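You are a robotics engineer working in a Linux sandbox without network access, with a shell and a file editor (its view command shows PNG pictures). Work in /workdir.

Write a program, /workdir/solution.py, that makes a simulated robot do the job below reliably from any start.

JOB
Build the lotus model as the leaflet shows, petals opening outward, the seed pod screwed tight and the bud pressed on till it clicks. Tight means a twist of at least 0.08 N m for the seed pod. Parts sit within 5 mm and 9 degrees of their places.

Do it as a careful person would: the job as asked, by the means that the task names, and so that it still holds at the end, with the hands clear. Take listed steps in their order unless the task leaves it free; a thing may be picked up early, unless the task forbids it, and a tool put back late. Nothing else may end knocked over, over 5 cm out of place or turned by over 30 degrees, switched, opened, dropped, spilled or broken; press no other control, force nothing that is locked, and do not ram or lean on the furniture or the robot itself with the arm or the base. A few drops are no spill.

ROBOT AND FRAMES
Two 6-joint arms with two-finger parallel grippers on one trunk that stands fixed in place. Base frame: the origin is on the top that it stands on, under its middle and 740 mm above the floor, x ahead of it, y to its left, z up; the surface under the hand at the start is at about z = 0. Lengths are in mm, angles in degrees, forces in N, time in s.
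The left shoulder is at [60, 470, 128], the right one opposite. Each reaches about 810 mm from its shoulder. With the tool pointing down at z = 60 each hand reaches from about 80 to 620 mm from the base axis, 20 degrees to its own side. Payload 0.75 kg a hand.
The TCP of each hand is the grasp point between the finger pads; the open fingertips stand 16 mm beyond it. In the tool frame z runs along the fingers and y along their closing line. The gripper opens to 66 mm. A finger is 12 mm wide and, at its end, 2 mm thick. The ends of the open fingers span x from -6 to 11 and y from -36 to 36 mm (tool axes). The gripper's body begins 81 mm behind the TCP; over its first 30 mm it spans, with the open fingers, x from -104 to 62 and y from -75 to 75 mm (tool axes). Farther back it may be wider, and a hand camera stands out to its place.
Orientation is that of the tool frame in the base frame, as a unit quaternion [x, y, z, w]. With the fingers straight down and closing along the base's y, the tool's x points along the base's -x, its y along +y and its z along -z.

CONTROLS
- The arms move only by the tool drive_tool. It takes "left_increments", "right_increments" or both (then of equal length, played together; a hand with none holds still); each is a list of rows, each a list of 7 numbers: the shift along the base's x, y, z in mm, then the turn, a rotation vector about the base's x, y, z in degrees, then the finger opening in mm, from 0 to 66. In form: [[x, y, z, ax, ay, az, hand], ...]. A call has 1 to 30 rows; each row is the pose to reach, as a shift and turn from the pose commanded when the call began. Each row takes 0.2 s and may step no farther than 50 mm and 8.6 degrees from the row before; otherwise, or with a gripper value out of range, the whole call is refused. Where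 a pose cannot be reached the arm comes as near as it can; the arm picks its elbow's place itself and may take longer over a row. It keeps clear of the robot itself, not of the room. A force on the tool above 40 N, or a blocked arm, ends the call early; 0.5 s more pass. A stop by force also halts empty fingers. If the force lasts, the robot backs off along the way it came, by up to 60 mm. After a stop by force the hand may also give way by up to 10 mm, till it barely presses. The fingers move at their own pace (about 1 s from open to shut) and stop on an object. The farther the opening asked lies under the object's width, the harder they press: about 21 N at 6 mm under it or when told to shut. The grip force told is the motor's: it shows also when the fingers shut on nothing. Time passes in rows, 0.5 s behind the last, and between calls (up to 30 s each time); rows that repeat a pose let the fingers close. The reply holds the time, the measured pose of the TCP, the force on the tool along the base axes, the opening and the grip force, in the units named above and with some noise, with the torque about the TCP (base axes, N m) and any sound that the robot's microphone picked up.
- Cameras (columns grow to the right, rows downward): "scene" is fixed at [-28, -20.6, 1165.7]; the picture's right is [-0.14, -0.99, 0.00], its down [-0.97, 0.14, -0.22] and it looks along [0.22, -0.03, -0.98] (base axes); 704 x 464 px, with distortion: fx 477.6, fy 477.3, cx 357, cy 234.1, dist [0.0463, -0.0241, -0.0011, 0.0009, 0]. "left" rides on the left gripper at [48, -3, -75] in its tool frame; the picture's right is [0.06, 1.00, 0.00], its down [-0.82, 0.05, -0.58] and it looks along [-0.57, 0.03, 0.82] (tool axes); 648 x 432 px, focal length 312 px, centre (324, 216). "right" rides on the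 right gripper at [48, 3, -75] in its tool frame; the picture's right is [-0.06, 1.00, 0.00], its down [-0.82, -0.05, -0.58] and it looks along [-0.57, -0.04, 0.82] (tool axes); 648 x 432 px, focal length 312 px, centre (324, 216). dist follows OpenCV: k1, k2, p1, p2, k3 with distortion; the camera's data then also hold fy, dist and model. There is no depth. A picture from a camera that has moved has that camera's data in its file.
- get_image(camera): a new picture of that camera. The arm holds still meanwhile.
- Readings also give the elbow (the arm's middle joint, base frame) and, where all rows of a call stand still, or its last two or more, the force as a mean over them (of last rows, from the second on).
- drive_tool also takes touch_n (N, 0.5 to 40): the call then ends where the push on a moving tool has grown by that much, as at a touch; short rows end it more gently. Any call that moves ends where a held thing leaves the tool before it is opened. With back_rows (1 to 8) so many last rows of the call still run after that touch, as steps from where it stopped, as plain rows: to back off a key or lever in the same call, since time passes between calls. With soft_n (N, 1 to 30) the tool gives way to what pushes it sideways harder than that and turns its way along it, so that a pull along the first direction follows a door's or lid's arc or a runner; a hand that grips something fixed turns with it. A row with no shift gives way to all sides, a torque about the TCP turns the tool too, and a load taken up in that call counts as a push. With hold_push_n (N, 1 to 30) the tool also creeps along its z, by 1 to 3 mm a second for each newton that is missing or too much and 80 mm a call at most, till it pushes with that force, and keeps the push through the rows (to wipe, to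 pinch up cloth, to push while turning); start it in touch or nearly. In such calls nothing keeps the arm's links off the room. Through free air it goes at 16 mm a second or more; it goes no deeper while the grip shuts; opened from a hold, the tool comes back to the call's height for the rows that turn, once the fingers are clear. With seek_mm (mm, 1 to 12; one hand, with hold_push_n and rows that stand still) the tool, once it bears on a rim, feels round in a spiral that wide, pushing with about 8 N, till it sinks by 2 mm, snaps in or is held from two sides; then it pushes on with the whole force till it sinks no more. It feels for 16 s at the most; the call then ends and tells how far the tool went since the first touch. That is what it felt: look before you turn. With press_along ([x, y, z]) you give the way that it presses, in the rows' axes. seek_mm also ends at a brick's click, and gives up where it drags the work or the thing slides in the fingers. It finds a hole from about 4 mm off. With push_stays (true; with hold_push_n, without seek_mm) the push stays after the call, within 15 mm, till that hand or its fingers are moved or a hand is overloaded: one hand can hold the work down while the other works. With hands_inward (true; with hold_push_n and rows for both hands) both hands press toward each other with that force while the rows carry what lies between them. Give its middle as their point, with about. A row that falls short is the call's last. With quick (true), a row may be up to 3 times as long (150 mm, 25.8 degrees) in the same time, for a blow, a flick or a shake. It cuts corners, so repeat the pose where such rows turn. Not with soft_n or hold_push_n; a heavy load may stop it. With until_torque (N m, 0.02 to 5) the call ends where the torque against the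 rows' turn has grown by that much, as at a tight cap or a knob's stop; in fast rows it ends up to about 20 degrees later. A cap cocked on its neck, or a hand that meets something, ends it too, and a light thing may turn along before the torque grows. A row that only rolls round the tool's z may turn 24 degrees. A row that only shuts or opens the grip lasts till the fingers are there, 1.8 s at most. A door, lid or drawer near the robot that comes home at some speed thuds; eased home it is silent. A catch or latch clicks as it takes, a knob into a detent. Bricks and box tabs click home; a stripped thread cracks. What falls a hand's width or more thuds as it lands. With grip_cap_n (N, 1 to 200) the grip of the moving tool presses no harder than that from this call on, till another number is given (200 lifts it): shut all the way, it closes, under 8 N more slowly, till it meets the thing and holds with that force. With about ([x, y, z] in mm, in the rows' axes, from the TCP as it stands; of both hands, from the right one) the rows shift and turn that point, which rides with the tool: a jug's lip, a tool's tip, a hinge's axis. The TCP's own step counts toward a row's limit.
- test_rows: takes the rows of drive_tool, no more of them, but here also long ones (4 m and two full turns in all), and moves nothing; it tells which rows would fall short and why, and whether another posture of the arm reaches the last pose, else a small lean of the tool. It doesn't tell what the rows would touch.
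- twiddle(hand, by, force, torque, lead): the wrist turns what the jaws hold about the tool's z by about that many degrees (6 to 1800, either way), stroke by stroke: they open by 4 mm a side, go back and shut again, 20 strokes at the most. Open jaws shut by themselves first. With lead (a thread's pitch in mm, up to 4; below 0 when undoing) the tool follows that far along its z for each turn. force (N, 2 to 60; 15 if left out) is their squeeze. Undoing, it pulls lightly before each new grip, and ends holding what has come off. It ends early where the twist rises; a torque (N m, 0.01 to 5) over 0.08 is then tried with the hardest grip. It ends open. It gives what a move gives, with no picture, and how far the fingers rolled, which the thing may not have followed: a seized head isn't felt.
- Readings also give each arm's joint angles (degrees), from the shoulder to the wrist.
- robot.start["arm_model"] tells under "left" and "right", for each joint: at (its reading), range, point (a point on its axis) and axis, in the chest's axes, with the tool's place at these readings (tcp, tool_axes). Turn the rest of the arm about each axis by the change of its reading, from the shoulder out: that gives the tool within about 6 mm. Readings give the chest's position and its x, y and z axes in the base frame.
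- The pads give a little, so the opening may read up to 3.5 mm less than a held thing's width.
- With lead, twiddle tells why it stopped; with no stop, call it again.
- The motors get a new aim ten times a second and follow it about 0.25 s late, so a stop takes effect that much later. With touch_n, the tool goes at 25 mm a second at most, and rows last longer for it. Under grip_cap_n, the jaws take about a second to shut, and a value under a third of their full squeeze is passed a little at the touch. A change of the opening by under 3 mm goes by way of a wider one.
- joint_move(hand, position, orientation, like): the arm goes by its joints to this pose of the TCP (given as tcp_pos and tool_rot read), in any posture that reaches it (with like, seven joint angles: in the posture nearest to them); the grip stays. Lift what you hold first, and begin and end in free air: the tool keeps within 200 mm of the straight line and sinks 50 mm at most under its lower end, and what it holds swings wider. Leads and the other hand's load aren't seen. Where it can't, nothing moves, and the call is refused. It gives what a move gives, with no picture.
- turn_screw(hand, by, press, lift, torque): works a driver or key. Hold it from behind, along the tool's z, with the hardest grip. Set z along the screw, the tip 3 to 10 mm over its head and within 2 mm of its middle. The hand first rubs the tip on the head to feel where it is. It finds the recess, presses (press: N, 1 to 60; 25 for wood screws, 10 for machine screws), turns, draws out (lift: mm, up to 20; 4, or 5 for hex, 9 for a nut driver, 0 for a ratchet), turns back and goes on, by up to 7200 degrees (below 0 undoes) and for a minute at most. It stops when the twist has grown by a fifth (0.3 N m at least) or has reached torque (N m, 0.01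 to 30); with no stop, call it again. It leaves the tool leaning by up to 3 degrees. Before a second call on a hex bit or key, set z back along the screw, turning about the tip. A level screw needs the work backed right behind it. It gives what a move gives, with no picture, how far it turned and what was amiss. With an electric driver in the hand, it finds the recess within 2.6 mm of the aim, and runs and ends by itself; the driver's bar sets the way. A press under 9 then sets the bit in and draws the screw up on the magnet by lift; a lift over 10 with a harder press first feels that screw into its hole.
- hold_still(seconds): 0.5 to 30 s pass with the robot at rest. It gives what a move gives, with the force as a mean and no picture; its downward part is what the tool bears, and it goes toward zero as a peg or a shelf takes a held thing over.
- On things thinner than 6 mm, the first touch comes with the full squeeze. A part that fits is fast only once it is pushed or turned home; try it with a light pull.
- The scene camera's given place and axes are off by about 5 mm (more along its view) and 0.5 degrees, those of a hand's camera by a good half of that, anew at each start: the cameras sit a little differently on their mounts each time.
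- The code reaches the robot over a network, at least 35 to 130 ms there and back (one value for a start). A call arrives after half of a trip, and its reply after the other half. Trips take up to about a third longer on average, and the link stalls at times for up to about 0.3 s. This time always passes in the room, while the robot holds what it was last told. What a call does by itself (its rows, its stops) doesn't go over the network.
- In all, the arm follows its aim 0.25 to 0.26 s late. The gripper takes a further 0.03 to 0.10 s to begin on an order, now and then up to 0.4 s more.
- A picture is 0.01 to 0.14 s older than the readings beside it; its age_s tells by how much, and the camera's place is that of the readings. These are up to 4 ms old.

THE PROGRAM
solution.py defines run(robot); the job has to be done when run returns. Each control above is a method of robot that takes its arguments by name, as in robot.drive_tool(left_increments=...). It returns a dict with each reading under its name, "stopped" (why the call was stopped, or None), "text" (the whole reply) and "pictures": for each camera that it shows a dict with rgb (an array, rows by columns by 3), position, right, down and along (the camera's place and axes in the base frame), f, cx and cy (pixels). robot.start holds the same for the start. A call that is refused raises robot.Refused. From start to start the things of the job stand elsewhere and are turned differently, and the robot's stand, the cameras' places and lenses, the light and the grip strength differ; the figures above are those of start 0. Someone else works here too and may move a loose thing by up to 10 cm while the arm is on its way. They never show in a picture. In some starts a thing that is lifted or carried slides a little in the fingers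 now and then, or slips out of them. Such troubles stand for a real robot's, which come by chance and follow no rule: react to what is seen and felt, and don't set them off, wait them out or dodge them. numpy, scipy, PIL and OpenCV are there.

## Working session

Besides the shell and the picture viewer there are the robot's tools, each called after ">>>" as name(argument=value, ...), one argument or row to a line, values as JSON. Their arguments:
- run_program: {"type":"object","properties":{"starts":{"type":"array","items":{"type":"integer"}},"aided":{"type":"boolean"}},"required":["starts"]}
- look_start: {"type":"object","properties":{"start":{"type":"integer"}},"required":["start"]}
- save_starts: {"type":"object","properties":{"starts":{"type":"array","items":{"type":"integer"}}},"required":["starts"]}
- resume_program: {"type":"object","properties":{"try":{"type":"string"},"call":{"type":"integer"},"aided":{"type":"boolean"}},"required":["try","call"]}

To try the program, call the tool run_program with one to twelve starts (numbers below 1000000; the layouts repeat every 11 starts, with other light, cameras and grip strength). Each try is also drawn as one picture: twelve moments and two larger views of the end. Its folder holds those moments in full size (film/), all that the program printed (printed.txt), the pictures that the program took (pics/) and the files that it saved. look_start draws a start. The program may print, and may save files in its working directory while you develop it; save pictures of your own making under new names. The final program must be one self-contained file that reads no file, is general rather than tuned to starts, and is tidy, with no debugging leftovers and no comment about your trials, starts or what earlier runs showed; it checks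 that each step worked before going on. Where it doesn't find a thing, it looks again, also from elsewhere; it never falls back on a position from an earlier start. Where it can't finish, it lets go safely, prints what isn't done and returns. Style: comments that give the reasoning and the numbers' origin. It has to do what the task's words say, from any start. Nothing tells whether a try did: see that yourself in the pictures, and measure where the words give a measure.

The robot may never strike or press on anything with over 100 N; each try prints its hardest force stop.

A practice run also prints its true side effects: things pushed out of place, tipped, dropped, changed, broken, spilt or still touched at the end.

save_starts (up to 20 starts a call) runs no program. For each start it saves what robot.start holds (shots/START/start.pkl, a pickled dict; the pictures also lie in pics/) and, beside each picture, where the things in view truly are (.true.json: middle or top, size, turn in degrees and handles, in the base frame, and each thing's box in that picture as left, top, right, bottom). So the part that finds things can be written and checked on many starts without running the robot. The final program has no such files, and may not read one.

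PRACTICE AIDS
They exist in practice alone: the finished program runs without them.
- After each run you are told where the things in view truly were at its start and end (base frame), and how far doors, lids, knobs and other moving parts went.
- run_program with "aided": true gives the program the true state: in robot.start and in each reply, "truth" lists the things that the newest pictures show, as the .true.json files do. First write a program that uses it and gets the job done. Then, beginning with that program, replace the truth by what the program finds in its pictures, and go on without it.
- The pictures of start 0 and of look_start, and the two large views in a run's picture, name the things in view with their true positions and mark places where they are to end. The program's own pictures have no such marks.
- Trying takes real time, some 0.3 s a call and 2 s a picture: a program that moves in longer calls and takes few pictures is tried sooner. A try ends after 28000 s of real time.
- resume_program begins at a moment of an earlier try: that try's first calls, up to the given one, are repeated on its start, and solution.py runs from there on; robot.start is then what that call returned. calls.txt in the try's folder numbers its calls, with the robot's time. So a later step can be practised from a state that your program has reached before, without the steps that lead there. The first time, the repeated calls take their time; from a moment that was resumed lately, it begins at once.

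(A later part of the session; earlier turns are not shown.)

>>> run_program(
  starts=[99,100,101,102,103,104,105,106,107,108,109],
)

```text
start 99: the program ran to its end; ended at 1792 s after 1037 calls; force stops 0; side effects: none; picture: runs/023_start99/film.png
truly, at the start (base frame, mm): blue pond base middle [216.0, -109.0, 13.0], turned 16.0 degrees; flower stem middle [363.0, 83.0, 70.0], turned -90.0 degrees; large petal middle [179.0, 48.0, 7.0], turned 43.0 degrees; large petal middle [496.0, 258.0, 3.0], turned -68.0 degrees; large petal middle [315.0, 163.0, 25.0], turned -19.0 degrees; large petal middle [420.0, 359.0, 3.0], turned 1.0 degrees; large petal middle [55.0, 322.0, 3.0], turned 43.0 degrees; large petal middle [149.0, 143.0, 3.0], turned 65.0 degrees; small petal middle [394.0, -452.0, 10.0], turned -171.0 degrees; small petal middle [450.0, -350.0, 3.0], turned 29.0 degrees; small petal middle [226.0, -535.0, 5.0], turned 142.0 degrees; small petal middle [292.0, -498.0, 19.0], turned -112.0 degrees; small petal middle [282.0, -593.0, 3.0], turned -42.0 degrees; small petal middle [356.0, -573.0, 3.0], turned 142.0 degrees; yellow stamen ring middle [300.0, -332.0, 20.0], turned 25.0 degrees; bud stalk middle [391.0, -395.0, 84.0], turned -90.0 degrees
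truly, at the end (base frame, mm): blue pond base middle [216.0, -109.0, 13.0], turned 16.0 degrees; flower stem middle [184.0, -105.0, 64.0], turned 136.0 degrees; large petal middle [200.0, -163.0, 117.0], turned -74.0 degrees; large petal middle [142.0, -148.0, 117.0], turned -134.0 degrees; large petal middle [126.0, -91.0, 117.0], turned 166.0 degrees; large petal middle [225.0, -63.0, 117.0], turned 46.0 degrees; large petal middle [167.0, -48.0, 117.0], turned 106.0 degrees; large petal middle [242.0, -120.0, 117.0], turned -14.0 degrees; small petal middle [160.0, -82.0, 124.0], turned 136.0 degrees; small petal middle [152.0, -115.0, 124.0], turned -164.0 degrees; small petal middle [208.0, -128.0, 124.0], turned -44.0 degrees; small petal middle [192.0, -73.0, 124.0], turned 76.0 degrees; small petal middle [176.0, -138.0, 124.0], turned -104.0 degrees; small petal middle [216.0, -95.0, 124.0], turned 16.0 degrees; yellow stamen ring middle [184.0, -105.0, 112.0], turned 91.0 degrees; bud stalk middle [286.0, -65.0, 78.0], turned -78.0 degrees
The lotus is built.

start 100: the program ran to its end; ended at 1895 s after 1086 calls; force stops 0; side effects: none; picture: runs/023_start100/film.png
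truly, at the start (base frame, mm): blue pond base middle [315.0, 46.0, 13.0], turned -89.0 degrees; flower stem middle [415.0, 285.0, 66.0], turned -96.0 degrees; large petal middle [357.0, 527.0, 7.0], turned -68.0 degrees; large petal middle [368.0, 402.0, 25.0], turned 37.0 degrees; large petal middle [188.0, 388.0, 3.0], turned -119.0 degrees; large petal middle [552.0, 416.0, 3.0], turned -69.0 degrees; large petal middle [209.0, 496.0, 6.0], turned -29.0 degrees; large petal middle [123.0, 35.0, 3.0], turned -4.0 degrees; small petal middle [464.0, -369.0, 10.0], turned 138.0 degrees; small petal middle [482.0, -39.0, 3.0], turned -34.0 degrees; small petal middle [326.0, -440.0, 3.0], turned -34.0 degrees; small petal middle [477.0, -198.0, 9.0], turned 154.0 degrees; small petal middle [425.0, -138.0, 32.0], turned 157.0 degrees; small petal middle [395.0, -241.0, 18.0], turned -102.0 degrees; yellow stamen ring middle [166.0, -320.0, 12.0], turned 25.0 degrees; bud stalk middle [441.0, -245.0, 84.0], turned -90.0 degrees
truly, at the end (base frame, mm): blue pond base middle [315.0, 46.0, 13.0], turned -89.0 degrees; flower stem middle [326.0, 77.0, 64.0], turned 152.0 degrees; large petal middle [298.0, 24.0, 117.0], turned -118.0 degrees; large petal middle [267.0, 75.0, 117.0], turned -178.0 degrees; large petal middle [386.0, 78.0, 117.0], turned 2.0 degrees; large petal middle [357.0, 26.0, 117.0], turned -58.0 degrees; large petal middle [354.0, 129.0, 117.0], turned 62.0 degrees; large petal middle [295.0, 127.0, 117.0], turned 122.0 degrees; small petal middle [298.0, 59.0, 124.0], turned -148.0 degrees; small petal middle [355.0, 61.0, 124.0], turned -28.0 degrees; small petal middle [325.0, 110.0, 124.0], turned 92.0 degrees; small petal middle [327.0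, 43.0, 124.0], turned -88.0 degrees; small petal middle [297.0, 92.0, 124.0], turned 152.0 degrees; small petal middle [354.0, 94.0, 124.0], turned 32.0 degrees; yellow stamen ring middle [326.0, 76.0, 112.0], turned -75.0 degrees; bud stalk middle [341.0, -32.0, 78.0], turned -47.0 degrees
The lotus is built.

start 101: the program ran to its end; ended at 1935 s after 1109 calls; force stops 0; side effects: none; picture: runs/023_start101/film.png
truly, at the start (base frame, mm): blue pond base middle [307.0, -27.0, 13.0], turned -90.0 degrees; flower stem middle [183.0, -22.0, 58.0], turned -92.0 degrees; large petal middle [177.0, 359.0, 3.0], turned -17.0 degrees; large petal middle [287.0, 116.0, 11.0], turned -115.0 degrees; large petal middle [124.0, 161.0, 3.0], turned -10.0 degrees; large petal middle [432.0, 385.0, 11.0], turned 118.0 degrees; large petal middle [480.0, 97.0, 3.0], turned 93.0 degrees; large petal middle [164.0, 284.0, 3.0], turned -166.0 degrees; small petal middle [341.0, -516.0, 3.0], turned 82.0 degrees; small petal middle [288.0, -189.0, 11.0], turned -81.0 degrees; small petal middle [206.0, -460.0, 3.0], turned 85.0 degrees; small petal middle [278.0, -494.0, 3.0], turned -4.0 degrees; small petal middle [399.0, -358.0, 11.0], turned 87.0 degrees; small petal middle [492.0, -396.0, 7.0], turned -176.0 degrees; yellow stamen ring middle [98.0, -210.0, 12.0], turned -4.0 degrees; bud stalk middle [441.0, -345.0, 84.0], turned -90.0 degrees
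truly, at the end (base frame, mm): blue pond base middle [307.0, -27.0, 13.0], turned -90.0 degrees; flower stem middle [319.0, 3.0, 64.0], turned 150.0 degrees; large petal middle [349.0, 55.0, 117.0], turned 60.0 degrees; large petal middle [349.0, -48.0, 117.0], turned -60.0 degrees; large petal middle [289.0, 55.0, 117.0], turned 120.0 degrees; large petal middle [289.0, -48.0, 117.0], turned -120.0 degrees; large petal middle [260.0, 3.0, 117.0], turned 180.0 degrees; large petal middle [378.0, 3.0, 117.0], turned 0.0 degrees; small petal middle [290.0, 20.0, 124.0], turned 150.0 degrees; small petal middle [348.0, 20.0, 124.0], turned 30.0 degrees; small petal middle [319.0, -30.0, 124.0], turned -90.0 degrees; small petal middle [290.0, -13.0, 124.0], turned -150.0 degrees; small petal middle [348.0, -13.0, 124.0], turned -30.0 degrees; small petal middle [319.0, 37.0, 124.0], turned 90.0 degrees; yellow stamen ring middle [318.0, 3.0, 112.0], turned 105.0 degrees; bud stalk middle [331.0, -106.0, 78.0], turned -129.0 degrees
The lotus is built.

start 102: the program ran to its end; ended at 1717 s after 1022 calls; force stops 0; side effects: none; picture: runs/023_start102/film.png
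truly, at the start (base frame, mm): blue pond base middle [293.0, 44.0, 13.0], turned -87.0 degrees; flower stem middle [461.0, 124.0, 58.0], turned -115.0 degrees; large petal middle [210.0, 390.0, 7.0], turned 26.0 degrees; large petal middle [194.0, 282.0, 3.0], turned -74.0 degrees; large petal middle [366.0, 216.0, 11.0], turned -33.0 degrees; large petal middle [325.0, 556.0, 3.0], turned 107.0 degrees; large petal middle [340.0, 327.0, 18.0], turned 166.0 degrees; large petal middle [456.0, 538.0, 3.0], turned 70.0 degrees; small petal middle [461.0, 12.0, 3.0], turned 143.0 degrees; small petal middle [446.0, -401.0, 3.0], turned -158.0 degrees; small petal middle [249.0, -111.0, 11.0], turned -158.0 degrees; small petal middle [189.0, -247.0, 3.0], turned 78.0 degrees; small petal middle [435.0, -283.0, 11.0], turned -4.0 degrees; small petal middle [493.0, -278.0, 3.0], turned 100.0 degrees; yellow stamen ring middle [472.0, -52.0, 12.0], turned -151.0 degrees; bud stalk middle [441.0, -245.0, 84.0], turned -90.0 degrees
truly, at the end (base frame, mm): blue pond base middle [293.0, 44.0, 13.0], turned -87.0 degrees; flower stem middle [304.0, 74.0, 64.0], turned 92.0 degrees; large petal middle [363.0, 77.0, 117.0], turned 2.0 degrees; large petal middle [245.0, 72.0, 117.0], turned -178.0 degrees; large petal middle [336.0, 24.0, 117.0], turned -58.0 degrees; large petal middle [332.0, 127.0, 117.0], turned 62.0 degrees; large petal middle [276.0, 22.0, 117.0], turned -118.0 degrees; large petal middle [272.0, 125.0, 117.0], turned 122.0 degrees; small petal middle [334.0, 60.0, 124.0], turned -28.0 degrees; small petal middle [332.0, 92.0, 124.0], turned 32.0 degrees; small petal middle [274.0, 90.0, 124.0], turned 152.0 degrees; small petal middle [303.0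, 108.0, 124.0], turned 92.0 degrees; small petal middle [276.0, 57.0, 124.0], turned -148.0 degrees; small petal middle [305.0, 41.0, 124.0], turned -88.0 degrees; yellow stamen ring middle [304.0, 75.0, 112.0], turned -103.0 degrees; bud stalk middle [321.0, -34.0, 78.0], turned -67.0 degrees
The lotus is built.

start 103: the program ran to its end; ended at 1759 s after 1043 calls; force stops 0; side effects: none; picture: runs/023_start103/film.png
truly, at the start (base frame, mm): blue pond base middle [375.0, 80.0, 13.0], turned 176.0 degrees; flower stem middle [413.0, 233.0, 70.0], turned -90.0 degrees; large petal middle [325.0, 460.0, 11.0], turned 109.0 degrees; large petal middle [166.0, 239.0, 3.0], turned -129.0 degrees; large petal middle [320.0, 222.0, 11.0], turned -56.0 degrees; large petal middle [445.0, 458.0, 11.0], turned 73.0 degrees; large petal middle [165.0, 346.0, 3.0], turned 36.0 degrees; large petal middle [486.0, 307.0, 3.0], turned 65.0 degrees; small petal middle [367.0, -442.0, 3.0], turned 69.0 degrees; small petal middle [226.0, -236.0, 6.0], turned 106.0 degrees; small petal middle [435.0, -203.0, 11.0], turned -38.0 degrees; small petal middle [217.0, -57.0, 3.0], turned 159.0 degrees; small petal middle [220.0, -328.0, 6.0], turned 173.0 degrees; small petal middle [236.0, -131.0, 7.0], turned 58.0 degrees; yellow stamen ring middle [326.0, -201.0, 20.0], turned -127.0 degrees; bud stalk middle [441.0, -245.0, 84.0], turned -90.0 degrees
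truly, at the end (base frame, mm): blue pond base middle [375.0, 81.0, 13.0], turned 177.0 degrees; flower stem middle [404.0, 67.0, 64.0], turned 57.0 degrees; large petal middle [354.0, 100.0, 117.0], turned 147.0 degrees; large petal middle [351.0, 40.0, 117.0], turned -153.0 degrees; large petal middle [401.0, 7.0, 117.0], turned -93.0 degrees; large petal middle [453.0, 34.0, 117.0], turned -33.0 degrees; large petal middle [408.0, 126.0, 117.0], turned 87.0 degrees; large petal middle [457.0, 94.0, 117.0], turned 27.0 degrees; small petal middle [386.0, 39.0, 124.0], turned -123.0 degrees; small petal middle [419.0, 37.0, 124.0], turned -63.0 degrees; small petal middle [437.0, 66.0, 124.0], turned -3.0 degrees; small petal middle [422.0, 95.0, 124.0], turned 57.0 degrees; small petal middle [371.0, 69.0, 124.0], turned 177.0 degrees; small petal middle [389.0, 97.0, 124.0], turned 117.0 degrees; yellow stamen ring middle [404.0, 67.0, 112.0], turned -56.0 degrees; bud stalk middle [294.0, 61.0, 78.0], turned -51.0 degrees
The lotus is built.

start 104: the program ran to its end; ended at 1712 s after 997 calls; force stops 0; side effects: none; picture: runs/023_start104/film.png
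truly, at the start (base frame, mm): blue pond base middle [274.0, 93.0, 13.0], turned 175.0 degrees; flower stem middle [463.0, 104.0, 58.0], turned 78.0 degrees; large petal middle [204.0, 341.0, 3.0], turned -145.0 degrees; large petal middle [200.0, 556.0, 3.0], turned 62.0 degrees; large petal middle [412.0, 233.0, 31.0], turned 151.0 degrees; large petal middle [388.0, 321.0, 21.0], turned 0.0 degrees; large petal middle [489.0, 373.0, 6.0], turned -8.0 degrees; large petal middle [323.0, 590.0, 3.0], turned 33.0 degrees; small petal middle [217.0, -327.0, 3.0], turned 71.0 degrees; small petal middle [338.0, -406.0, 3.0], turned -5.0 degrees; small petal middle [187.0, -174.0, 3.0], turned 175.0 degrees; small petal middle [312.0, -72.0, 10.0], turned -133.0 degrees; yellow stamen ring middle [523.0, -211.0, 12.0], turned 122.0 degrees; bud stalk middle [441.0, -245.0, 84.0], turned -90.0 degrees; round lotus leaf middle [413.0, -86.0, 41.0], turned -86.0 degrees; seed pod middle [336.0, 442.0, 24.0], turned 54.0 degrees
truly, at the end (base frame, mm): blue pond base middle [274.0, 93.0, 13.0], turned 175.0 degrees; flower stem middle [302.0, 79.0, 64.0], turned -125.0 degrees; large petal middle [356.0, 104.0, 117.0], turned 25.0 degrees; large petal middle [254.0, 113.0, 117.0], turned 145.0 degrees; large petal middle [297.0, 20.0, 117.0], turned -95.0 degrees; large petal middle [351.0, 45.0, 117.0], turned -35.0 degrees; large petal middle [248.0, 54.0, 117.0], turned -155.0 degrees; large petal middle [308.0, 138.0, 117.0], turned 85.0 degrees; small petal middle [321.0, 106.0, 124.0], turned 55.0 degrees; small petal middle [316.0, 49.0, 124.0], turned -65.0 degrees; small petal middle [336.0, 76.0, 124.0], turned -5.0 degrees; small petal middle [289.0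, 109.0, 124.0], turned 115.0 degrees; small petal middle [283.0, 52.0, 124.0], turned -125.0 degrees; small petal middle [269.0, 82.0, 124.0], turned 175.0 degrees; yellow stamen ring middle [302.0, 79.0, 112.0], turned 90.0 degrees; bud stalk middle [193.0, 76.0, 78.0], turned 22.0 degrees
The lotus is built.

start 105: the program ran to its end; ended at 1819 s after 1059 calls; force stops 0; side effects: none; picture: runs/023_start105/film.png
truly, at the start (base frame, mm): blue pond base middle [328.0, -40.0, 13.0], turned -90.0 degrees; flower stem middle [495.0, 368.0, 58.0], turned -153.0 degrees; large petal middle [187.0, 118.0, 3.0], turned -100.0 degrees; large petal middle [237.0, 455.0, 3.0], turned 179.0 degrees; large petal middle [433.0, 56.0, 3.0], turned -13.0 degrees; large petal middle [126.0, 299.0, 3.0], turned -23.0 degrees; large petal middle [409.0, 431.0, 6.0], turned 98.0 degrees; large petal middle [425.0, 257.0, 11.0], turned 83.0 degrees; small petal middle [448.0, -164.0, 9.0], turned -128.0 degrees; small petal middle [199.0, -77.0, 3.0], turned 148.0 degrees; small petal middle [341.0, -289.0, 11.0], turned -136.0 degrees; small petal middle [204.0, -334.0, 3.0], turned -78.0 degrees; small petal middle [449.0, -457.0, 10.0], turned -163.0 degrees; small petal middle [380.0, -501.0, 7.0], turned 109.0 degrees; yellow stamen ring middle [522.0, -314.0, 12.0], turned -90.0 degrees; bud stalk middle [441.0, -345.0, 84.0], turned -90.0 degrees
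truly, at the end (base frame, mm): blue pond base middle [328.0, -40.0, 13.0], turned -90.0 degrees; flower stem middle [340.0, -10.0, 64.0], turned 91.0 degrees; large petal middle [311.0, -62.0, 117.0], turned -119.0 degrees; large petal middle [369.0, 42.0, 117.0], turned 61.0 degrees; large petal middle [370.0, -61.0, 117.0], turned -59.0 degrees; large petal middle [309.0, 41.0, 117.0], turned 121.0 degrees; large petal middle [280.0, -11.0, 117.0], turned -179.0 degrees; large petal middle [399.0, -10.0, 117.0], turned 1.0 degrees; small petal middle [340.0, -43.0, 124.0], turned -89.0 degrees; small petal middle [311.0, -27.0, 124.0], turned -149.0 degrees; small petal middle [369.0, -26.0, 124.0], turned -29.0 degrees; small petal middle [369.0, 7.0, 124.0], turned 31.0 degrees; small petal middle [311.0, 6.0, 124.0], turned 151.0 degrees; small petal middle [340.0, 23.0, 124.0], turned 91.0 degrees; yellow stamen ring middle [339.0, -10.0, 112.0], turned -48.0 degrees; bud stalk middle [352.0, -119.0, 78.0], turned -135.0 degrees
The lotus is built.

start 106: the program ran to its end; ended at 1816 s after 1012 calls; force stops 0; side effects: none; picture: runs/023_start106/film.png
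truly, at the start (base frame, mm): blue pond base middle [393.0, 66.0, 13.0], turned -3.0 degrees; flower stem middle [413.0, 233.0, 70.0], turned -90.0 degrees; large petal middle [530.0, 561.0, 3.0], turned 119.0 degrees; large petal middle [531.0, 376.0, 3.0], turned 134.0 degrees; large petal middle [337.0, 201.0, 10.0], turned -101.0 degrees; large petal middle [334.0, 601.0, 3.0], turned 75.0 degrees; large petal middle [396.0, 349.0, 18.0], turned 19.0 degrees; large petal middle [200.0, 380.0, 3.0], turned -120.0 degrees; small petal middle [313.0, -240.0, 11.0], turned -88.0 degrees; small petal middle [226.0, 48.0, 3.0], turned 122.0 degrees; small petal middle [498.0, -225.0, 6.0], turned -169.0 degrees; small petal middle [333.0, -166.0, 11.0], turned -179.0 degrees; small petal middle [212.0, -369.0, 6.0], turned 29.0 degrees; small petal middle [198.0, -201.0, 3.0], turned -61.0 degrees; yellow stamen ring middle [231.0, -290.0, 16.0], turned 21.0 degrees; bud stalk middle [441.0, -245.0, 84.0], turned -90.0 degrees
truly, at the end (base frame, mm): blue pond base middle [393.0, 66.0, 13.0], turned -3.0 degrees; flower stem middle [363.0, 80.0, 64.0], turned -123.0 degrees; large petal middle [313.0, 112.0, 117.0], turned 147.0 degrees; large petal middle [366.0, 139.0, 117.0], turned 87.0 degrees; large petal middle [360.0, 20.0, 117.0], turned -93.0 degrees; large petal middle [413.0, 48.0, 117.0], turned -33.0 degrees; large petal middle [310.0, 53.0, 117.0], turned -153.0 degrees; large petal middle [416.0, 107.0, 117.0], turned 27.0 degrees; small petal middle [379.0, 50.0, 124.0], turned -63.0 degrees; small petal middle [345.0, 52.0, 124.0], turned -123.0 degrees; small petal middle [330.0, 81.0, 124.0], turned 177.0 degrees; small petal middle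 [348.0, 109.0, 124.0], turned 117.0 degrees; small petal middle [396.0, 78.0, 124.0], turned -3.0 degrees; small petal middle [381.0, 108.0, 124.0], turned 57.0 degrees; yellow stamen ring middle [363.0, 79.0, 112.0], turned -75.0 degrees; bud stalk middle [473.0, 87.0, 78.0], turned -149.0 degrees
The lotus is built.

start 107: the program ran to its end; ended at 1652 s after 956 calls; force stops 0; side effects: none; picture: runs/023_start107/film.png
truly, at the start (base frame, mm): blue pond base middle [375.0, 59.0, 13.0], turned -19.0 degrees; flower stem middle [454.0, 504.0, 58.0], turned -89.0 degrees; large petal middle [341.0, 593.0, 3.0], turned -58.0 degrees; large petal middle [300.0, 386.0, 41.0], turned 0.0 degrees; large petal middle [330.0, 277.0, 11.0], turned -85.0 degrees; large petal middle [197.0, 283.0, 3.0], turned -127.0 degrees; large petal middle [201.0, 376.0, 3.0], turned -154.0 degrees; large petal middle [459.0, 222.0, 9.0], turned -135.0 degrees; small petal middle [203.0, 68.0, 3.0], turned -23.0 degrees; small petal middle [212.0, -286.0, 3.0], turned -55.0 degrees; small petal middle [402.0, -93.0, 12.0], turned -26.0 degrees; small petal middle [387.0, -396.0, 8.0], turned 72.0 degrees; small petal middle [272.0, -400.0, 3.0], turned -34.0 degrees; small petal middle [393.0, -290.0, 19.0], turned 105.0 degrees; yellow stamen ring middle [593.0, -286.0, 12.0], turned -87.0 degrees; bud stalk middle [441.0, -245.0, 84.0], turned -90.0 degrees
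truly, at the end (base frame, mm): blue pond base middle [375.0, 60.0, 13.0], turned -19.0 degrees; flower stem middle [350.0, 81.0, 64.0], turned -139.0 degrees; large petal middle [311.0, 126.0, 117.0], turned 131.0 degrees; large petal middle [292.0, 69.0, 117.0], turned -169.0 degrees; large petal middle [331.0, 25.0, 117.0], turned -109.0 degrees; large petal middle [370.0, 137.0, 117.0], turned 71.0 degrees; large petal middle [409.0, 92.0, 117.0], turned 11.0 degrees; large petal middle [389.0, 36.0, 117.0], turned -49.0 degrees; small petal middle [325.0, 59.0, 124.0], turned -139.0 degrees; small petal middle [344.0, 113.0, 124.0], turned 101.0 degrees; small petal middle [357.0, 48.0, 124.0], turned -79.0 degrees; small petal middle [319.0, 91.0, 124.0], turned 161.0 degrees; small petal middle [375.0, 103.0, 124.0], turned 41.0 degrees; small petal middle [382.0, 71.0, 124.0], turned -19.0 degrees; yellow stamen ring middle [350.0, 80.0, 112.0], turned -76.0 degrees; bud stalk middle [458.0, 57.0, 78.0], turned -116.0 degrees
The lotus is built.

start 108: the program ran to its end; ended at 1842 s after 1085 calls; force stops 0; side effects: none; picture: runs/023_start108/film.png
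truly, at the start (base frame, mm): blue pond base middle [340.0, -36.0, 13.0], turned -91.0 degrees; flower stem middle [512.0, 284.0, 58.0], turned -164.0 degrees; large petal middle [187.0, 214.0, 3.0], turned 82.0 degrees; large petal middle [298.0, 143.0, 11.0], turned -7.0 degrees; large petal middle [601.0, 328.0, 3.0], turned -84.0 degrees; large petal middle [177.0, 107.0, 3.0], turned 103.0 degrees; large petal middle [418.0, 263.0, 11.0], turned 50.0 degrees; small petal middle [276.0, -237.0, 11.0], turned 144.0 degrees; small petal middle [314.0, -157.0, 21.0], turned 65.0 degrees; small petal middle [425.0, -444.0, 11.0], turned -92.0 degrees; small petal middle [503.0, -346.0, 3.0], turned -5.0 degrees; small petal middle [339.0, -532.0, 3.0], turned 33.0 degrees; small petal middle [222.0, -434.0, 3.0], turned -90.0 degrees; yellow stamen ring middle [567.0, -321.0, 12.0], turned 157.0 degrees; bud stalk middle [441.0, -345.0, 84.0], turned -90.0 degrees; round lotus leaf middle [411.0, -227.0, 45.0], turned -90.0 degrees
truly, at the end (base frame, mm): blue pond base middle [327.0, -19.0, 13.0], turned -84.0 degrees; flower stem middle [336.0, 12.0, 64.0], turned 37.0 degrees; large petal middle [313.0, -42.0, 117.0], turned -113.0 degrees; large petal middle [372.0, -35.0, 117.0], turned -53.0 degrees; large petal middle [360.0, 67.0, 117.0], turned 67.0 degrees; large petal middle [395.0, 19.0, 117.0], turned 7.0 degrees; large petal middle [277.0, 5.0, 117.0], turned -173.0 degrees; large petal middle [301.0, 60.0, 117.0], turned 127.0 degrees; small petal middle [332.0, 45.0, 124.0], turned 97.0 degrees; small petal middle [367.0, -1.0, 124.0], turned -23.0 degrees; small petal middle [306.0, 25.0, 124.0], turned 157.0 degrees; small petal middle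 [310.0, -8.0, 124.0], turned -143.0 degrees; small petal middle [340.0, -21.0, 124.0], turned -83.0 degrees; small petal middle [363.0, 32.0, 124.0], turned 37.0 degrees; yellow stamen ring middle [337.0, 13.0, 112.0], turned -98.0 degrees; bud stalk middle [360.0, -94.0, 78.0], turned -120.0 degrees
The lotus is built.

start 109: the program ran to its end; ended at 1819 s after 1034 calls; force stops 0; side effects: none; picture: runs/023_start109/film.png
truly, at the start (base frame, mm): blue pond base middle [355.0, 0.0, 13.0], turned -87.0 degrees; flower stem middle [368.0, 186.0, 66.0], turned -172.0 degrees; large petal middle [592.0, 357.0, 3.0], turned 114.0 degrees; large petal middle [299.0, 364.0, 12.0], turned -92.0 degrees; large petal middle [221.0, 47.0, 3.0], turned 99.0 degrees; large petal middle [487.0, 518.0, 3.0], turned 159.0 degrees; large petal middle [471.0, 360.0, 9.0], turned 125.0 degrees; large petal middle [263.0, 154.0, 11.0], turned -122.0 degrees; small petal middle [321.0, -280.0, 13.0], turned 112.0 degrees; small petal middle [183.0, -159.0, 3.0], turned 66.0 degrees; small petal middle [446.0, -465.0, 3.0], turned -85.0 degrees; small petal middle [490.0, -56.0, 3.0], turned 143.0 degrees; small petal middle [295.0, -222.0, 11.0], turned -134.0 degrees; small petal middle [212.0, -227.0, 7.0], turned 2.0 degrees; yellow stamen ring middle [188.0, -327.0, 12.0], turned -77.0 degrees; bud stalk middle [441.0, -295.0, 84.0], turned -90.0 degrees
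truly, at the end (base frame, mm): blue pond base middle [355.0, 1.0, 13.0], turned -87.0 degrees; flower stem middle [365.0, 31.0, 64.0], turned 153.0 degrees; large petal middle [333.0, 81.0, 117.0], turned 123.0 degrees; large petal middle [425.0, 34.0, 117.0], turned 3.0 degrees; large petal middle [397.0, -19.0, 117.0], turned -57.0 degrees; large petal middle [393.0, 84.0, 117.0], turned 63.0 degrees; large petal middle [306.0, 29.0, 117.0], turned -177.0 degrees; large petal middle [338.0, -22.0, 117.0], turned -117.0 degrees; small petal middle [393.0, 49.0, 124.0], turned 33.0 degrees; small petal middle [336.0, 47.0, 124.0], turned 153.0 degrees; small petal middle [367.0, -2.0, 124.0], turned -87.0 degrees; small petal middle [395.0, 16.0, 124.0], turned -27.0 degrees; small petal middle [338.0, 13.0, 124.0], turned -147.0 degrees; small petal middle [362.0, 65.0, 124.0], turned 93.0 degrees; yellow stamen ring middle [366.0, 31.0, 112.0], turned -170.0 degrees; bud stalk middle [384.0, -77.0, 78.0], turned -73.0 degrees
The lotus is built.
```

```bash
cd /workdir; for s in 99 100 101 102 103 104 105 106 107 108 109; do echo "== $s"; grep -E "TROUBLE|push [lr]|failed|Trace|Error|END|twiddle .*stop|twiddle$" runs/023_start$s/log.txt | sed 's/where=.*//' | cut -c1-170; grep -E "^ *[0-9]+ +[0-9]+ +twiddle" runs/023_start$s/log.txt | cut -c1-150; grep -E "heard" runs/023_start$s/log.txt | sed 's/.*reply//' | cut -c1-140 | sort | uniq -c; done; ls runs/023_start99 runs/023_start99/film
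```

```text
== 99
 904  1572 TROUBLE no free way for the right arm 
1037  1792 END cpu=181.97 mb=252
 279   543   twiddle the twist at the wrist rose to the torque asked for
      1  drive_tool None {'heard': 'snap'}
== 100
1020  1772   fitting failed 
1020  1772 TROUBLE the right arm can't reach that far 
1086  1894 END cpu=209.31 mb=247
 292   587   twiddle the twist at the wrist rose to the torque asked for
      1  drive_tool None {'heard': 'snap'}
== 101
 395   724 TROUBLE no free way for the right arm 
 837  1469 TROUBLE the fingers did not get round the small petal 
 877  1546 TROUBLE the fingers did not get round the small petal 
 889  1561 TROUBLE the fingers did not get round the small petal 
1109  1935 END cpu=199.85 mb=247
 284   554   twiddle the twist at the wrist rose to the torque asked for
      1  drive_tool None {'heard': 'snap'}
== 102
1022  1717 END cpu=192.02 mb=245
 314   590   twiddle the twist at the wrist rose to the torque asked for
      1  drive_tool None {'heard': 'snap'}
== 103
 151   266 TROUBLE the fingers did not close on the stamen ring 
1043  1758 END cpu=189.91 mb=244
 323   603   twiddle the twist at the wrist rose to the torque asked for
      1  drive_tool None {'heard': 'snap'}
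== 104
 997  1712 END cpu=201.74 mb=244
 286   556   twiddle the twist at the wrist rose to the torque asked for
      1  drive_tool None {'heard': 'snap'}
== 105
1059  1819 END cpu=211.35 mb=246
 318   604   twiddle the twist at the wrist rose to the torque asked for
      1  drive_tool None {'heard': 'snap'}
== 106
1012  1815 END cpu=185.75 mb=249
 266   548   twiddle the twist at the wrist rose to the torque asked for
      1  drive_tool None {'heard': 'snap'}
== 107
 765  1335 TROUBLE the small petal is not where it was 
 956  1652 END cpu=189.84 mb=251
 268   526   twiddle the twist at the wrist rose to the torque asked for
      1  drive_tool None {'heard': 'snap'}
== 108
 633  1115 TROUBLE the small petal is not where it was 
1032  1745 TROUBLE the bud is not where it was 
1085  1842 END cpu=184.87 mb=245
 316   609   twiddle the twist at the wrist rose to the torque asked for
      1  drive_tool None {'heard': 'snap'}
== 109
1034  1819 END cpu=201.85 mb=254
 300   574   twiddle the twist at the wrist rose to the torque asked for
      1  drive_tool None {'heard': 'snap'}
runs/023_start99:
calls.txt
ck
dv
film
film.png
log.txt
pics
printed.txt
rec.pkl
solution.py

runs/023_start99/film:
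00_0s.png
01_43s.png
02_98s.png
03_176s.png
04_284s.png
05_403s.png
06_641s.png
07_884s.png
08_1088s.png
09_1277s.png
10_1576s.png
11_1792s.png
```

View /workdir/runs/023_start108/film.png

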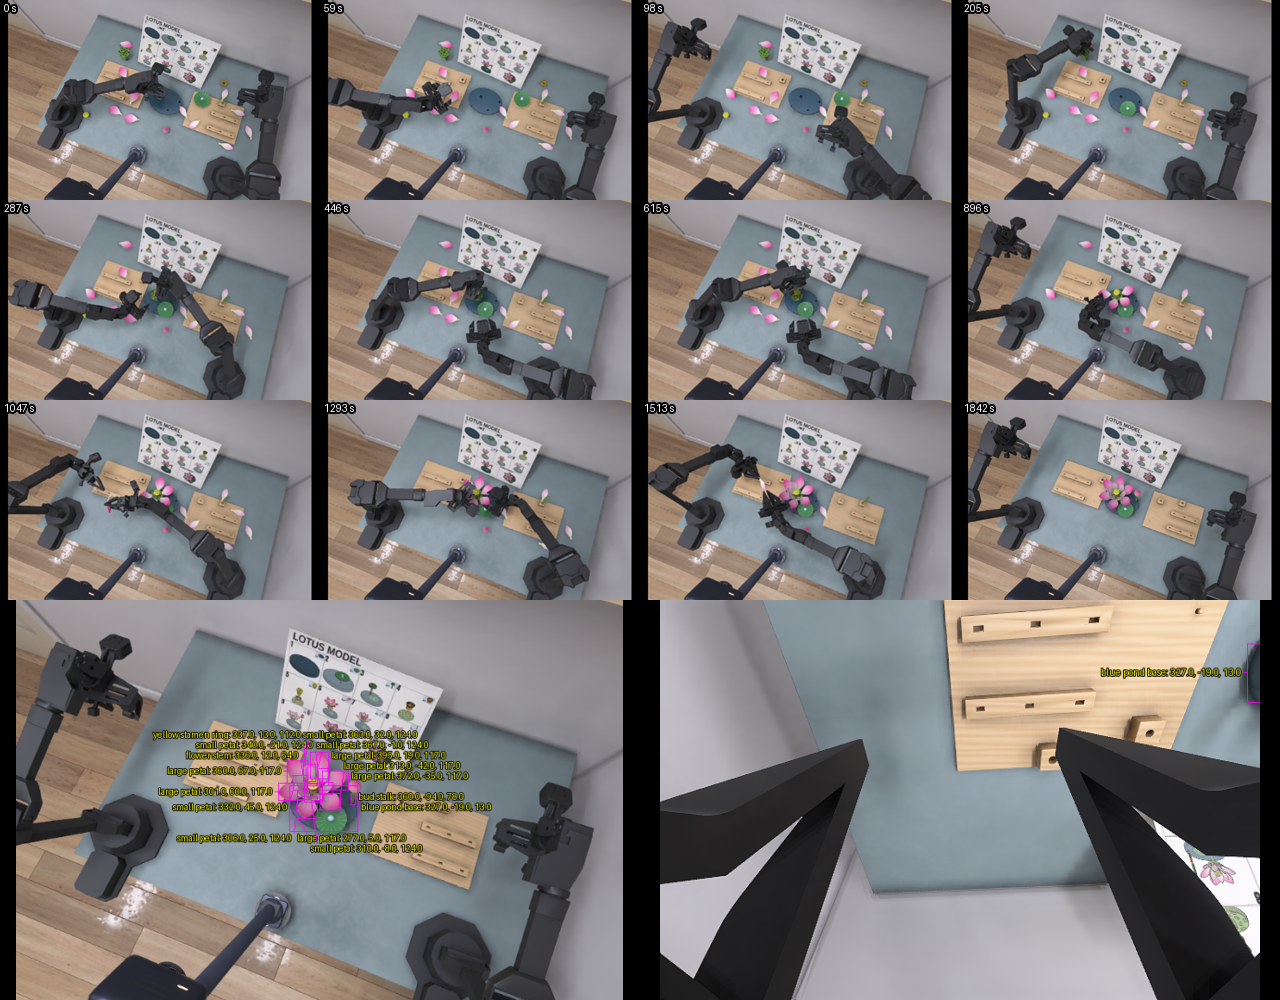

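```bash
cd /workdir; awk '$1>=990 && $1<=1085' runs/023_start108/log.txt | cut -c1-210; echo ======; awk '$1>=995 && $1<=1050' runs/023_start100/log.txt | cut -c1-230
```

```text
 992  1694   sight stalk [np.float64(0.9)] moved=[ 1.   0.  -0.2 -0.1 -0.3  0.9]
 994  1698   at grasp 0.88 [-0.09  1.1   0.88  0.02  0.04  0.15]
 996  1700   gripped round 0 15 0 opening=8.4 width=9.8
 998  1702   sight stalk [np.float64(0.84)] moved=[-0.3  0.5 -0.1  0.1 -0.  -1. ]
 998  1702 next right fit=0.11 relay=inf grasp=None at=None
 999  1705 lookout [ -89.12   18.54  105.55   73.06   47.2  -107.65] drag=[0. 0. 0.]
1003  1711   watch 0.43 foot=[ 0.5  -1.06 42.96] held=[-2.7  1.1  1.3  0.4  0.2 -0.6] base=[-2.7  1.1  1.3 -0.6] shift=[ 2.2 -0.2 -1.6]
1003  1711   model 0.54 moved=1.67
1003  1711   sight stalk [np.float64(0.94)] moved=[ 0.3 -0.8 -0.1  0.  -0.2  0.4]
1003  1711   watch 0.93 0.49 foot=[ 0.51 -1.83 43.55] held=[ 0.2 -0.  -0.4 -0.1 -0.1 -0.2] base=[ 0.4  0.2 -0.3 -0.2] shift=[-0.1  0.3 -0.8]
1006  1715   sight stalk [np.float64(0.92)] moved=[-0.1  0.2  0.3 -0.   0.2  0.2]
1006  1715   watch 0.92 0.51 foot=[-0.57 -0.27 26.08] held=[ 0.1 -0.  -0.3  0.1 -0.1  0.5] base=[ 0.1  0.2 -0.2 -0.2] shift=[-0.3  0.  -0.5]
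1007  1717   peck 0 [0. 0.] felt=[ 0.39  0.27 17.09]
1009  1717   sight stalk [np.float64(0.9)] moved=[-0.4  0.   0.3  0.3  0.3  1.2]
1009  1717   watch 0.92 0.52 foot=[ 0.17  0.58 17.26] held=[ 0.2 -0.  -0.3 -0.  -0.2 -0. ] base=[ 0.1 -0.2 -0.1 -0.1] shift=[-0.3  0.2 -0.5]
1013  1721   sight stalk [np.float64(0.93)] moved=[-0.1  0.4  0.5 -0.1 -0.  -0.1]
1013  1721   watch 0.91 0.52 foot=[ 0.85 -0.59 26.46] held=[ 0.2 -0.  -0.4 -0.  -0.1 -0. ] base=[ 0.3  0.1 -0.2  0. ] shift=[-0.7 -0.1 -0.4]
1014  1723   peck 1 [0. 0.] felt=[-0.88  0.32 17.7 ]
1016  1723   sight stalk [np.float64(0.92)] moved=[-0.4 -0.4  0.4  0.3  0.2  1.1]
1016  1723   watch 0.92 0.53 foot=[-0.52  0.09 17.68] held=[ 0.1  0.  -0.2 -0.  -0.2 -0.2] base=[ 0.  -0.1 -0.1 -0.2] shift=[-0.5  0.1 -0.4]
1019  1728   peck 2 [0. 0.] felt=[-0.85  0.31 15.  ]
1021  1728   sight stalk [np.float64(0.91)] moved=[ 0.1 -0.1  0.2  0.3 -0.2  0.8]
1021  1728   watch 0.91 0.53 foot=[ 0.08  0.08 14.98] held=[ 0.  -0.  -0.1 -0.  -0.2 -0.1] base=[-0.1  0.1 -0.  -0.1] shift=[-0.3  0.  -0.5]
1024  1731   sight stalk [np.float64(0.94)] moved=[ 0.2  0.1  0.  -0.   0.1  0.1]
1024  1731   watch 0.92 0.49 foot=[-0.22  0.33 -1.  ] held=[-0.  -0.   0.   0.1 -0.1  0.2] base=[-0.4  0.  -0.   0.2] shift=[-0.2  0.2 -0.2]
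1029  1736   watch 0.95 0.53 foot=[ 0.21  0.25 -1.06] held=[-0.2  0.2 -1.1  0.1 -0.1  0.4] base=[ 0.1 -0.4  0.1 -0.1] shift=[-0.1  0.5 -0.4]
1029  1736   sits stalk 0.95 113 [ 0.21  0.25 -1.06] [-0.05 -0.15  0.44]
1029  1736 plan right [183. -99.  29.] round 0 30 0 cost=8.29 brushed=0
1032  1745   sight bud [np.float64(0.01)] moved=[-0.1 -0.9 -0.1  1.2  0.1  0.2]
1032  1745 TROUBLE the bud is not where it was where=pick:2043 < take_up:2538 < mount:2550 < build:2601
1047  1768   tray right tray 0.71 216 [ 0.5 -0.7  0.1 -0.  -0.   0.1]
1047  1768   tray left tray 0.68 289 [ 0.7  0.6 -0.  -0.  -0.  -0.1]
1047  1768 found; missing []
1047  1768 plan right [120. -97.  30.] round 0 30 0 cost=8.29 brushed=0
1050  1777   sight bud [np.float64(0.7)] moved=[-0.1 -0.  -0.2 -0.  -0.3 -1.3]
1052  1781   at grasp 0.73 [-0.54 -0.89  0.28 -0.12  0.26 -0.12]
1054  1783   gripped round 0 30 0 opening=30.2 width=33.2
1056  1785   sight bud [np.float64(0.69), np.float64(0.67), np.float64(0.66), np.float64(0.67), np.float64(0.67), np.float64(0.67), np.float64(0.69), np.float64(0.66), np.float64(0.69), np.float64(0.68), np.flo
1056  1785 next right fit=0.03 relay=inf grasp=None at=None
1057  1790 lookout [-38.87  23.98  73.31 -53.14  66.15  81.22] drag=[0. 0. 0.]
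1061  1796   watch 0.79 0.00 foot=[-1.07  0.65 32.53] held=[-0.4 -2.2  1.8  1.6 -0.4 -0.1] base=[ 0.1 -0.2 -1.3  1.9] shift=[0.5 5.2 2.9]
1061  1796   model 0.55 moved=2.21
1061  1796   sight bud [np.float64(0.74)] moved=[ 0.3 -0.2  0.4 -0.8  0.4 -1.1]
1061  1796   watch 0.73 0.86 0.00 foot=[-0.69  0.49 31.79] held=[-0.1 -0.   0.1 -0.3  0.1 -0.6] base=[-0.6 -0.1  0.5 -0.3] shift=[-0.4 -1.   0.6]
1064  1799   sight bud [np.float64(0.71), np.float64(0.68), np.float64(0.68)] moved=[ 0.1 -0.1 -0.2 -0.4 -0.3 -0.8]
1064  1799   watch 0.70 0.89 0.00 foot=[ 0.53  0.64 15.47] held=[-0.1 -0.   0.1 -0.   0.2 -0. ] base=[-0.5 -0.1  0.3 -0.3] shift=[-0.7 -0.8  0.8]
1065  1802   peck 0 [0. 0.] felt=[0.32 1.2  3.36]
1067  1802   sight bud [np.float64(0.69), np.float64(0.66), np.float64(0.66)] moved=[ 0.3  0.1  0.   0.1 -0.2  0.2]
1067  1802   watch 0.69 0.65 0.00 foot=[0.14 0.52 3.47] held=[-0.  -0.   0.   0.   0.1 -0. ] base=[-0.2 -0.1 -0.  -0.1] shift=[-0.5 -0.6  0.7]
1068  1804    reply drive_tool None {'heard': 'snap'}
1068  1804   pressing [0.51 1.03 0.43] [2.0, 4.8, 8.9] snap
1073  1808   watch 0.69 0.61 0.00 foot=[0.01 0.14 0.48] held=[ 0.1  0.3  0.5 -0.3  0.1  0.8] base=[-0.4 -0.1  0.1 -0.2] shift=[-1.1 -1.8  0.2]
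1073  1808   sits bud 0.69 185 [0.01 0.14 0.48] [-0.25  0.1   0.76]
1084  1825 inspect base 0.67 0.64
1084  1825   sits leaf 0.77 300 [0.25 0.01 0.4 ] [ 0.67 -0.15  0.39]
1084  1825   sits stem 0.52 109 [ 0.45 -0.36 -0.39] [ 0.05 -0.61  0.73]
1084  1825   sits ring 0.6 112 [-0.25 -0.27  0.16] [-0.   -0.03  0.5 ]
1084  1825   sits pod 0.71 182 [-0.34  0.02  0.42] [-0.9   0.03  1.23]
1084  1825   sits large 0.87 192 [-0.62  0.04 -0.2 ] [ 0.25  4.11 -0.34]
1084  1825   sits large 0.86 66 [-1.2   0.6   0.75] [ 0.64  4.7  -0.6 ]
1084  1825   sits large 0.87 247 [-0.45  0.2  -0.02] [-0.11  4.26 -0.37]
1084  1825   sits large 0.87 224 [-0.66 -0.02  0.06] [-0.14  4.16  0.44]
1084  1825   sits large 0.9 63 [-0.77 -0.08  0.03] [-0.3   3.51 -0.98]
1084  1825   sits large 0.85 81 [-0.74 -0.15  0.2 ] [ 0.18  3.96 -1.07]
1084  1825   sits small 0.82 204 [-0.29  0.09  0.26] [-1.33  3.84 -0.37]
1084  1825   sits small 0.87 204 [-0.38 -0.13  0.19] [ 0.4   4.04 -0.51]
1084  1825   sits small 0.86 182 [-0.51  0.    0.53] [-0.63  3.72  0.43]
1084  1825   sits small 0.83 101 [-0.58  0.01  0.31] [ 0.02  3.31 -0.29]
1084  1825   sits small 0.87 92 [-0.67 -0.47  0.82] [0.11 3.56 0.07]
1084  1825   sits small 0.87 129 [-0.13 -0.59  0.81] [ 0.78  3.58 -0.08]
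1084  1825   sits stalk 0.86 193 [-0.23  0.01 -0.29] [ 0.02 -0.39 -0.03]
1084  1825   sits bud 0.63 274 [0.09 0.17 0.47] [-0.1  -0.09  0.33]
1085  1842 END cpu=184.87 mb=245
======
 997  1745   peck 4 [-0.65 -0.89] felt=[-0.68 -0.4  21.26]
1000  1747   sight stalk [np.float64(0.87)] moved=[-0.2  0.3  0.3 -2.1  0.3 -2.4]
1000  1747   watch 0.87 0.35 foot=[ 4.65  0.58 25.48] held=[ 0.   0.1 -0.  -0.3  0.  -0.8] base=[-0.   0.3 -0.1  0.1] shift=[ 0.1 -0.4  0.2]
1001  1751   peck 5 [1.05 0.34] felt=[ 1.1   1.23 21.32]
1003  1754   peck 6 [-1.05  0.34] felt=[-0.84  0.47 16.  ]
1005  1754   sight stalk [np.float64(0.85)] moved=[-0.1 -0.1 -0.4 -0.9 -0.  -2.1]
1005  1754   watch 0.84 0.38 foot=[-1.04  0.72 16.24] held=[-0.   0.   0.  -0.2  0.  -0.5] base=[ 0.  -0.4  0.1 -0. ] shift=[ 0.3 -0.1  0. ]
1008  1757   sight stalk [np.float64(0.84)] moved=[ 0.1  0.  -0.  -0.2  0.  -2.2]
1008  1757   watch 0.85 0.34 foot=[-0.43  0.12  2.64] held=[-0.1  0.   0.2 -0.3 -0.1 -0.6] base=[ 0.1 -0.   0.1  0. ] shift=[ 1.5 -0.7  0.2]
1011  1759   sight stalk [np.float64(0.86)] moved=[ 0.2  0.2 -0.7 -0.4  0.1 -2.4]
1011  1759   watch 0.87 0.37 foot=[-0.13  0.64  2.94] held=[-0.   0.   0.  -0.3 -0.  -0.6] base=[-0.2 -0.2  0.  -0.2] shift=[-0.1  0.   0. ]
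1014  1761   sight stalk [np.float64(0.87)] moved=[-0.   0.1  0.2 -0.8 -0.1 -1.6]
1014  1761   watch 0.86 0.40 foot=[0.29 0.6  3.03] held=[ 0.1  0.  -0.1 -0.2 -0.  -0.5] base=[-0.1 -0.1 -0.1 -0. ] shift=[-0.3  0.1  0.3]
1019  1767   sight stalk [np.float64(0.89)] moved=[-0.7  0.2  0.6 -2.1  0.4 -2.5]
1019  1767   watch 0.88 0.36 foot=[ 0.79  1.01 25.  ] held=[-0.1  0.   0.1  0.  -0.  -0. ] base=[ 0.3  0.1 -0.   0.1] shift=[ 0.2  0.2 -0. ]
1020  1772   peck 7 [ 0.65 -0.89] felt=[ 0.23  0.2  20.89]
1020  1772   fitting failed where=slide:326 < move:2220 < enter:2231 < run:2332
1020  1772 TROUBLE the right arm can't reach that far where=slide:326 < move:2220 < enter:2231 < run:2332 < mount:2561
1024  1775 next right fit=0.11 relay=inf grasp=None at=None
1026  1784 lookout [ -77.83   -1.82  134.68   93.94   28.97 -115.57] drag=[0. 0. 0.]
1030  1790   watch 0.30 foot=[ 1.39 -2.99 41.51] held=[-0.8 -1.4  0.9 -0.7 -0.5 -1.9] base=[-0.8 -1.4  0.9 -1.9] shift=[ 0.8  1.4 -0.5]
1030  1790   model 0.45 moved=2.9
1030  1790   sight stalk [np.float64(0.84)] moved=[-0.5  0.2  0.4 -0.   0.3  1.4]
1030  1790   watch 0.82 0.43 foot=[ 1.85 -1.38 41.65] held=[ 0.3  0.  -0.3  0.2  0.2  0.5] base=[ 0.6  0.7 -0.  -0.1] shift=[ 0.9 -0.4 -0.7]
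1033  1795   sight stalk [np.float64(0.84)] moved=[-0.5  0.1  0.6  0.5 -0.1  1.5]
1033  1795   watch 0.83 0.49 foot=[ 1.32 -1.14 30.08] held=[ 0.1 -0.  -0.1  0.2  0.1  0.5] base=[0.  0.9 0.2 0.6] shift=[-0.2  0.2 -0.5]
1034  1798   peck 0 [0. 0.] felt=[ 0.3  -0.77 15.5 ]
1036  1798   sight stalk [np.float64(0.83)] moved=[-0.2 -0.3 -0.3  0.2 -0.2  0.6]
1036  1798   watch 0.82 0.50 foot=[-0.05 -0.26 15.66] held=[ 0.1 -0.  -0.1  0.1  0.   0.3] base=[ 0.1 -0.   0.1  0.5] shift=[-0.4  0.4 -0.6]
1039  1800   sight stalk [np.float64(0.86)] moved=[ 0.3 -0.   0.3  0.1  0.4 -0.1]
1039  1800   watch 0.84 0.57 foot=[ 0.37  0.1  -0.48] held=[ 0.  0. -0. -0.  0. -0.] base=[-0.2  0.  -0.1  0.1] shift=[-0.   0.3 -0.6]
1044  1806   watch 0.81 0.59 foot=[ 0.32  0.21 -0.13] held=[-0.4 -0.1 -0.1 -0.1 -0.   0.4] base=[ 0.1  0.1 -0.1  0. ] shift=[-0.2  0.  -0.7]
1044  1806   sits stalk 0.81 128 [ 0.32  0.21 -0.13] [0.06 0.04 0.36]
1044  1806 plan left [475.  55.  29.] round 0 45 0 cost=9.35 brushed=0
1049  1824   sight bud [np.float64(0.73)] moved=[ 0.1 -0.5  0.1  0.1  0.3  0.3]
```

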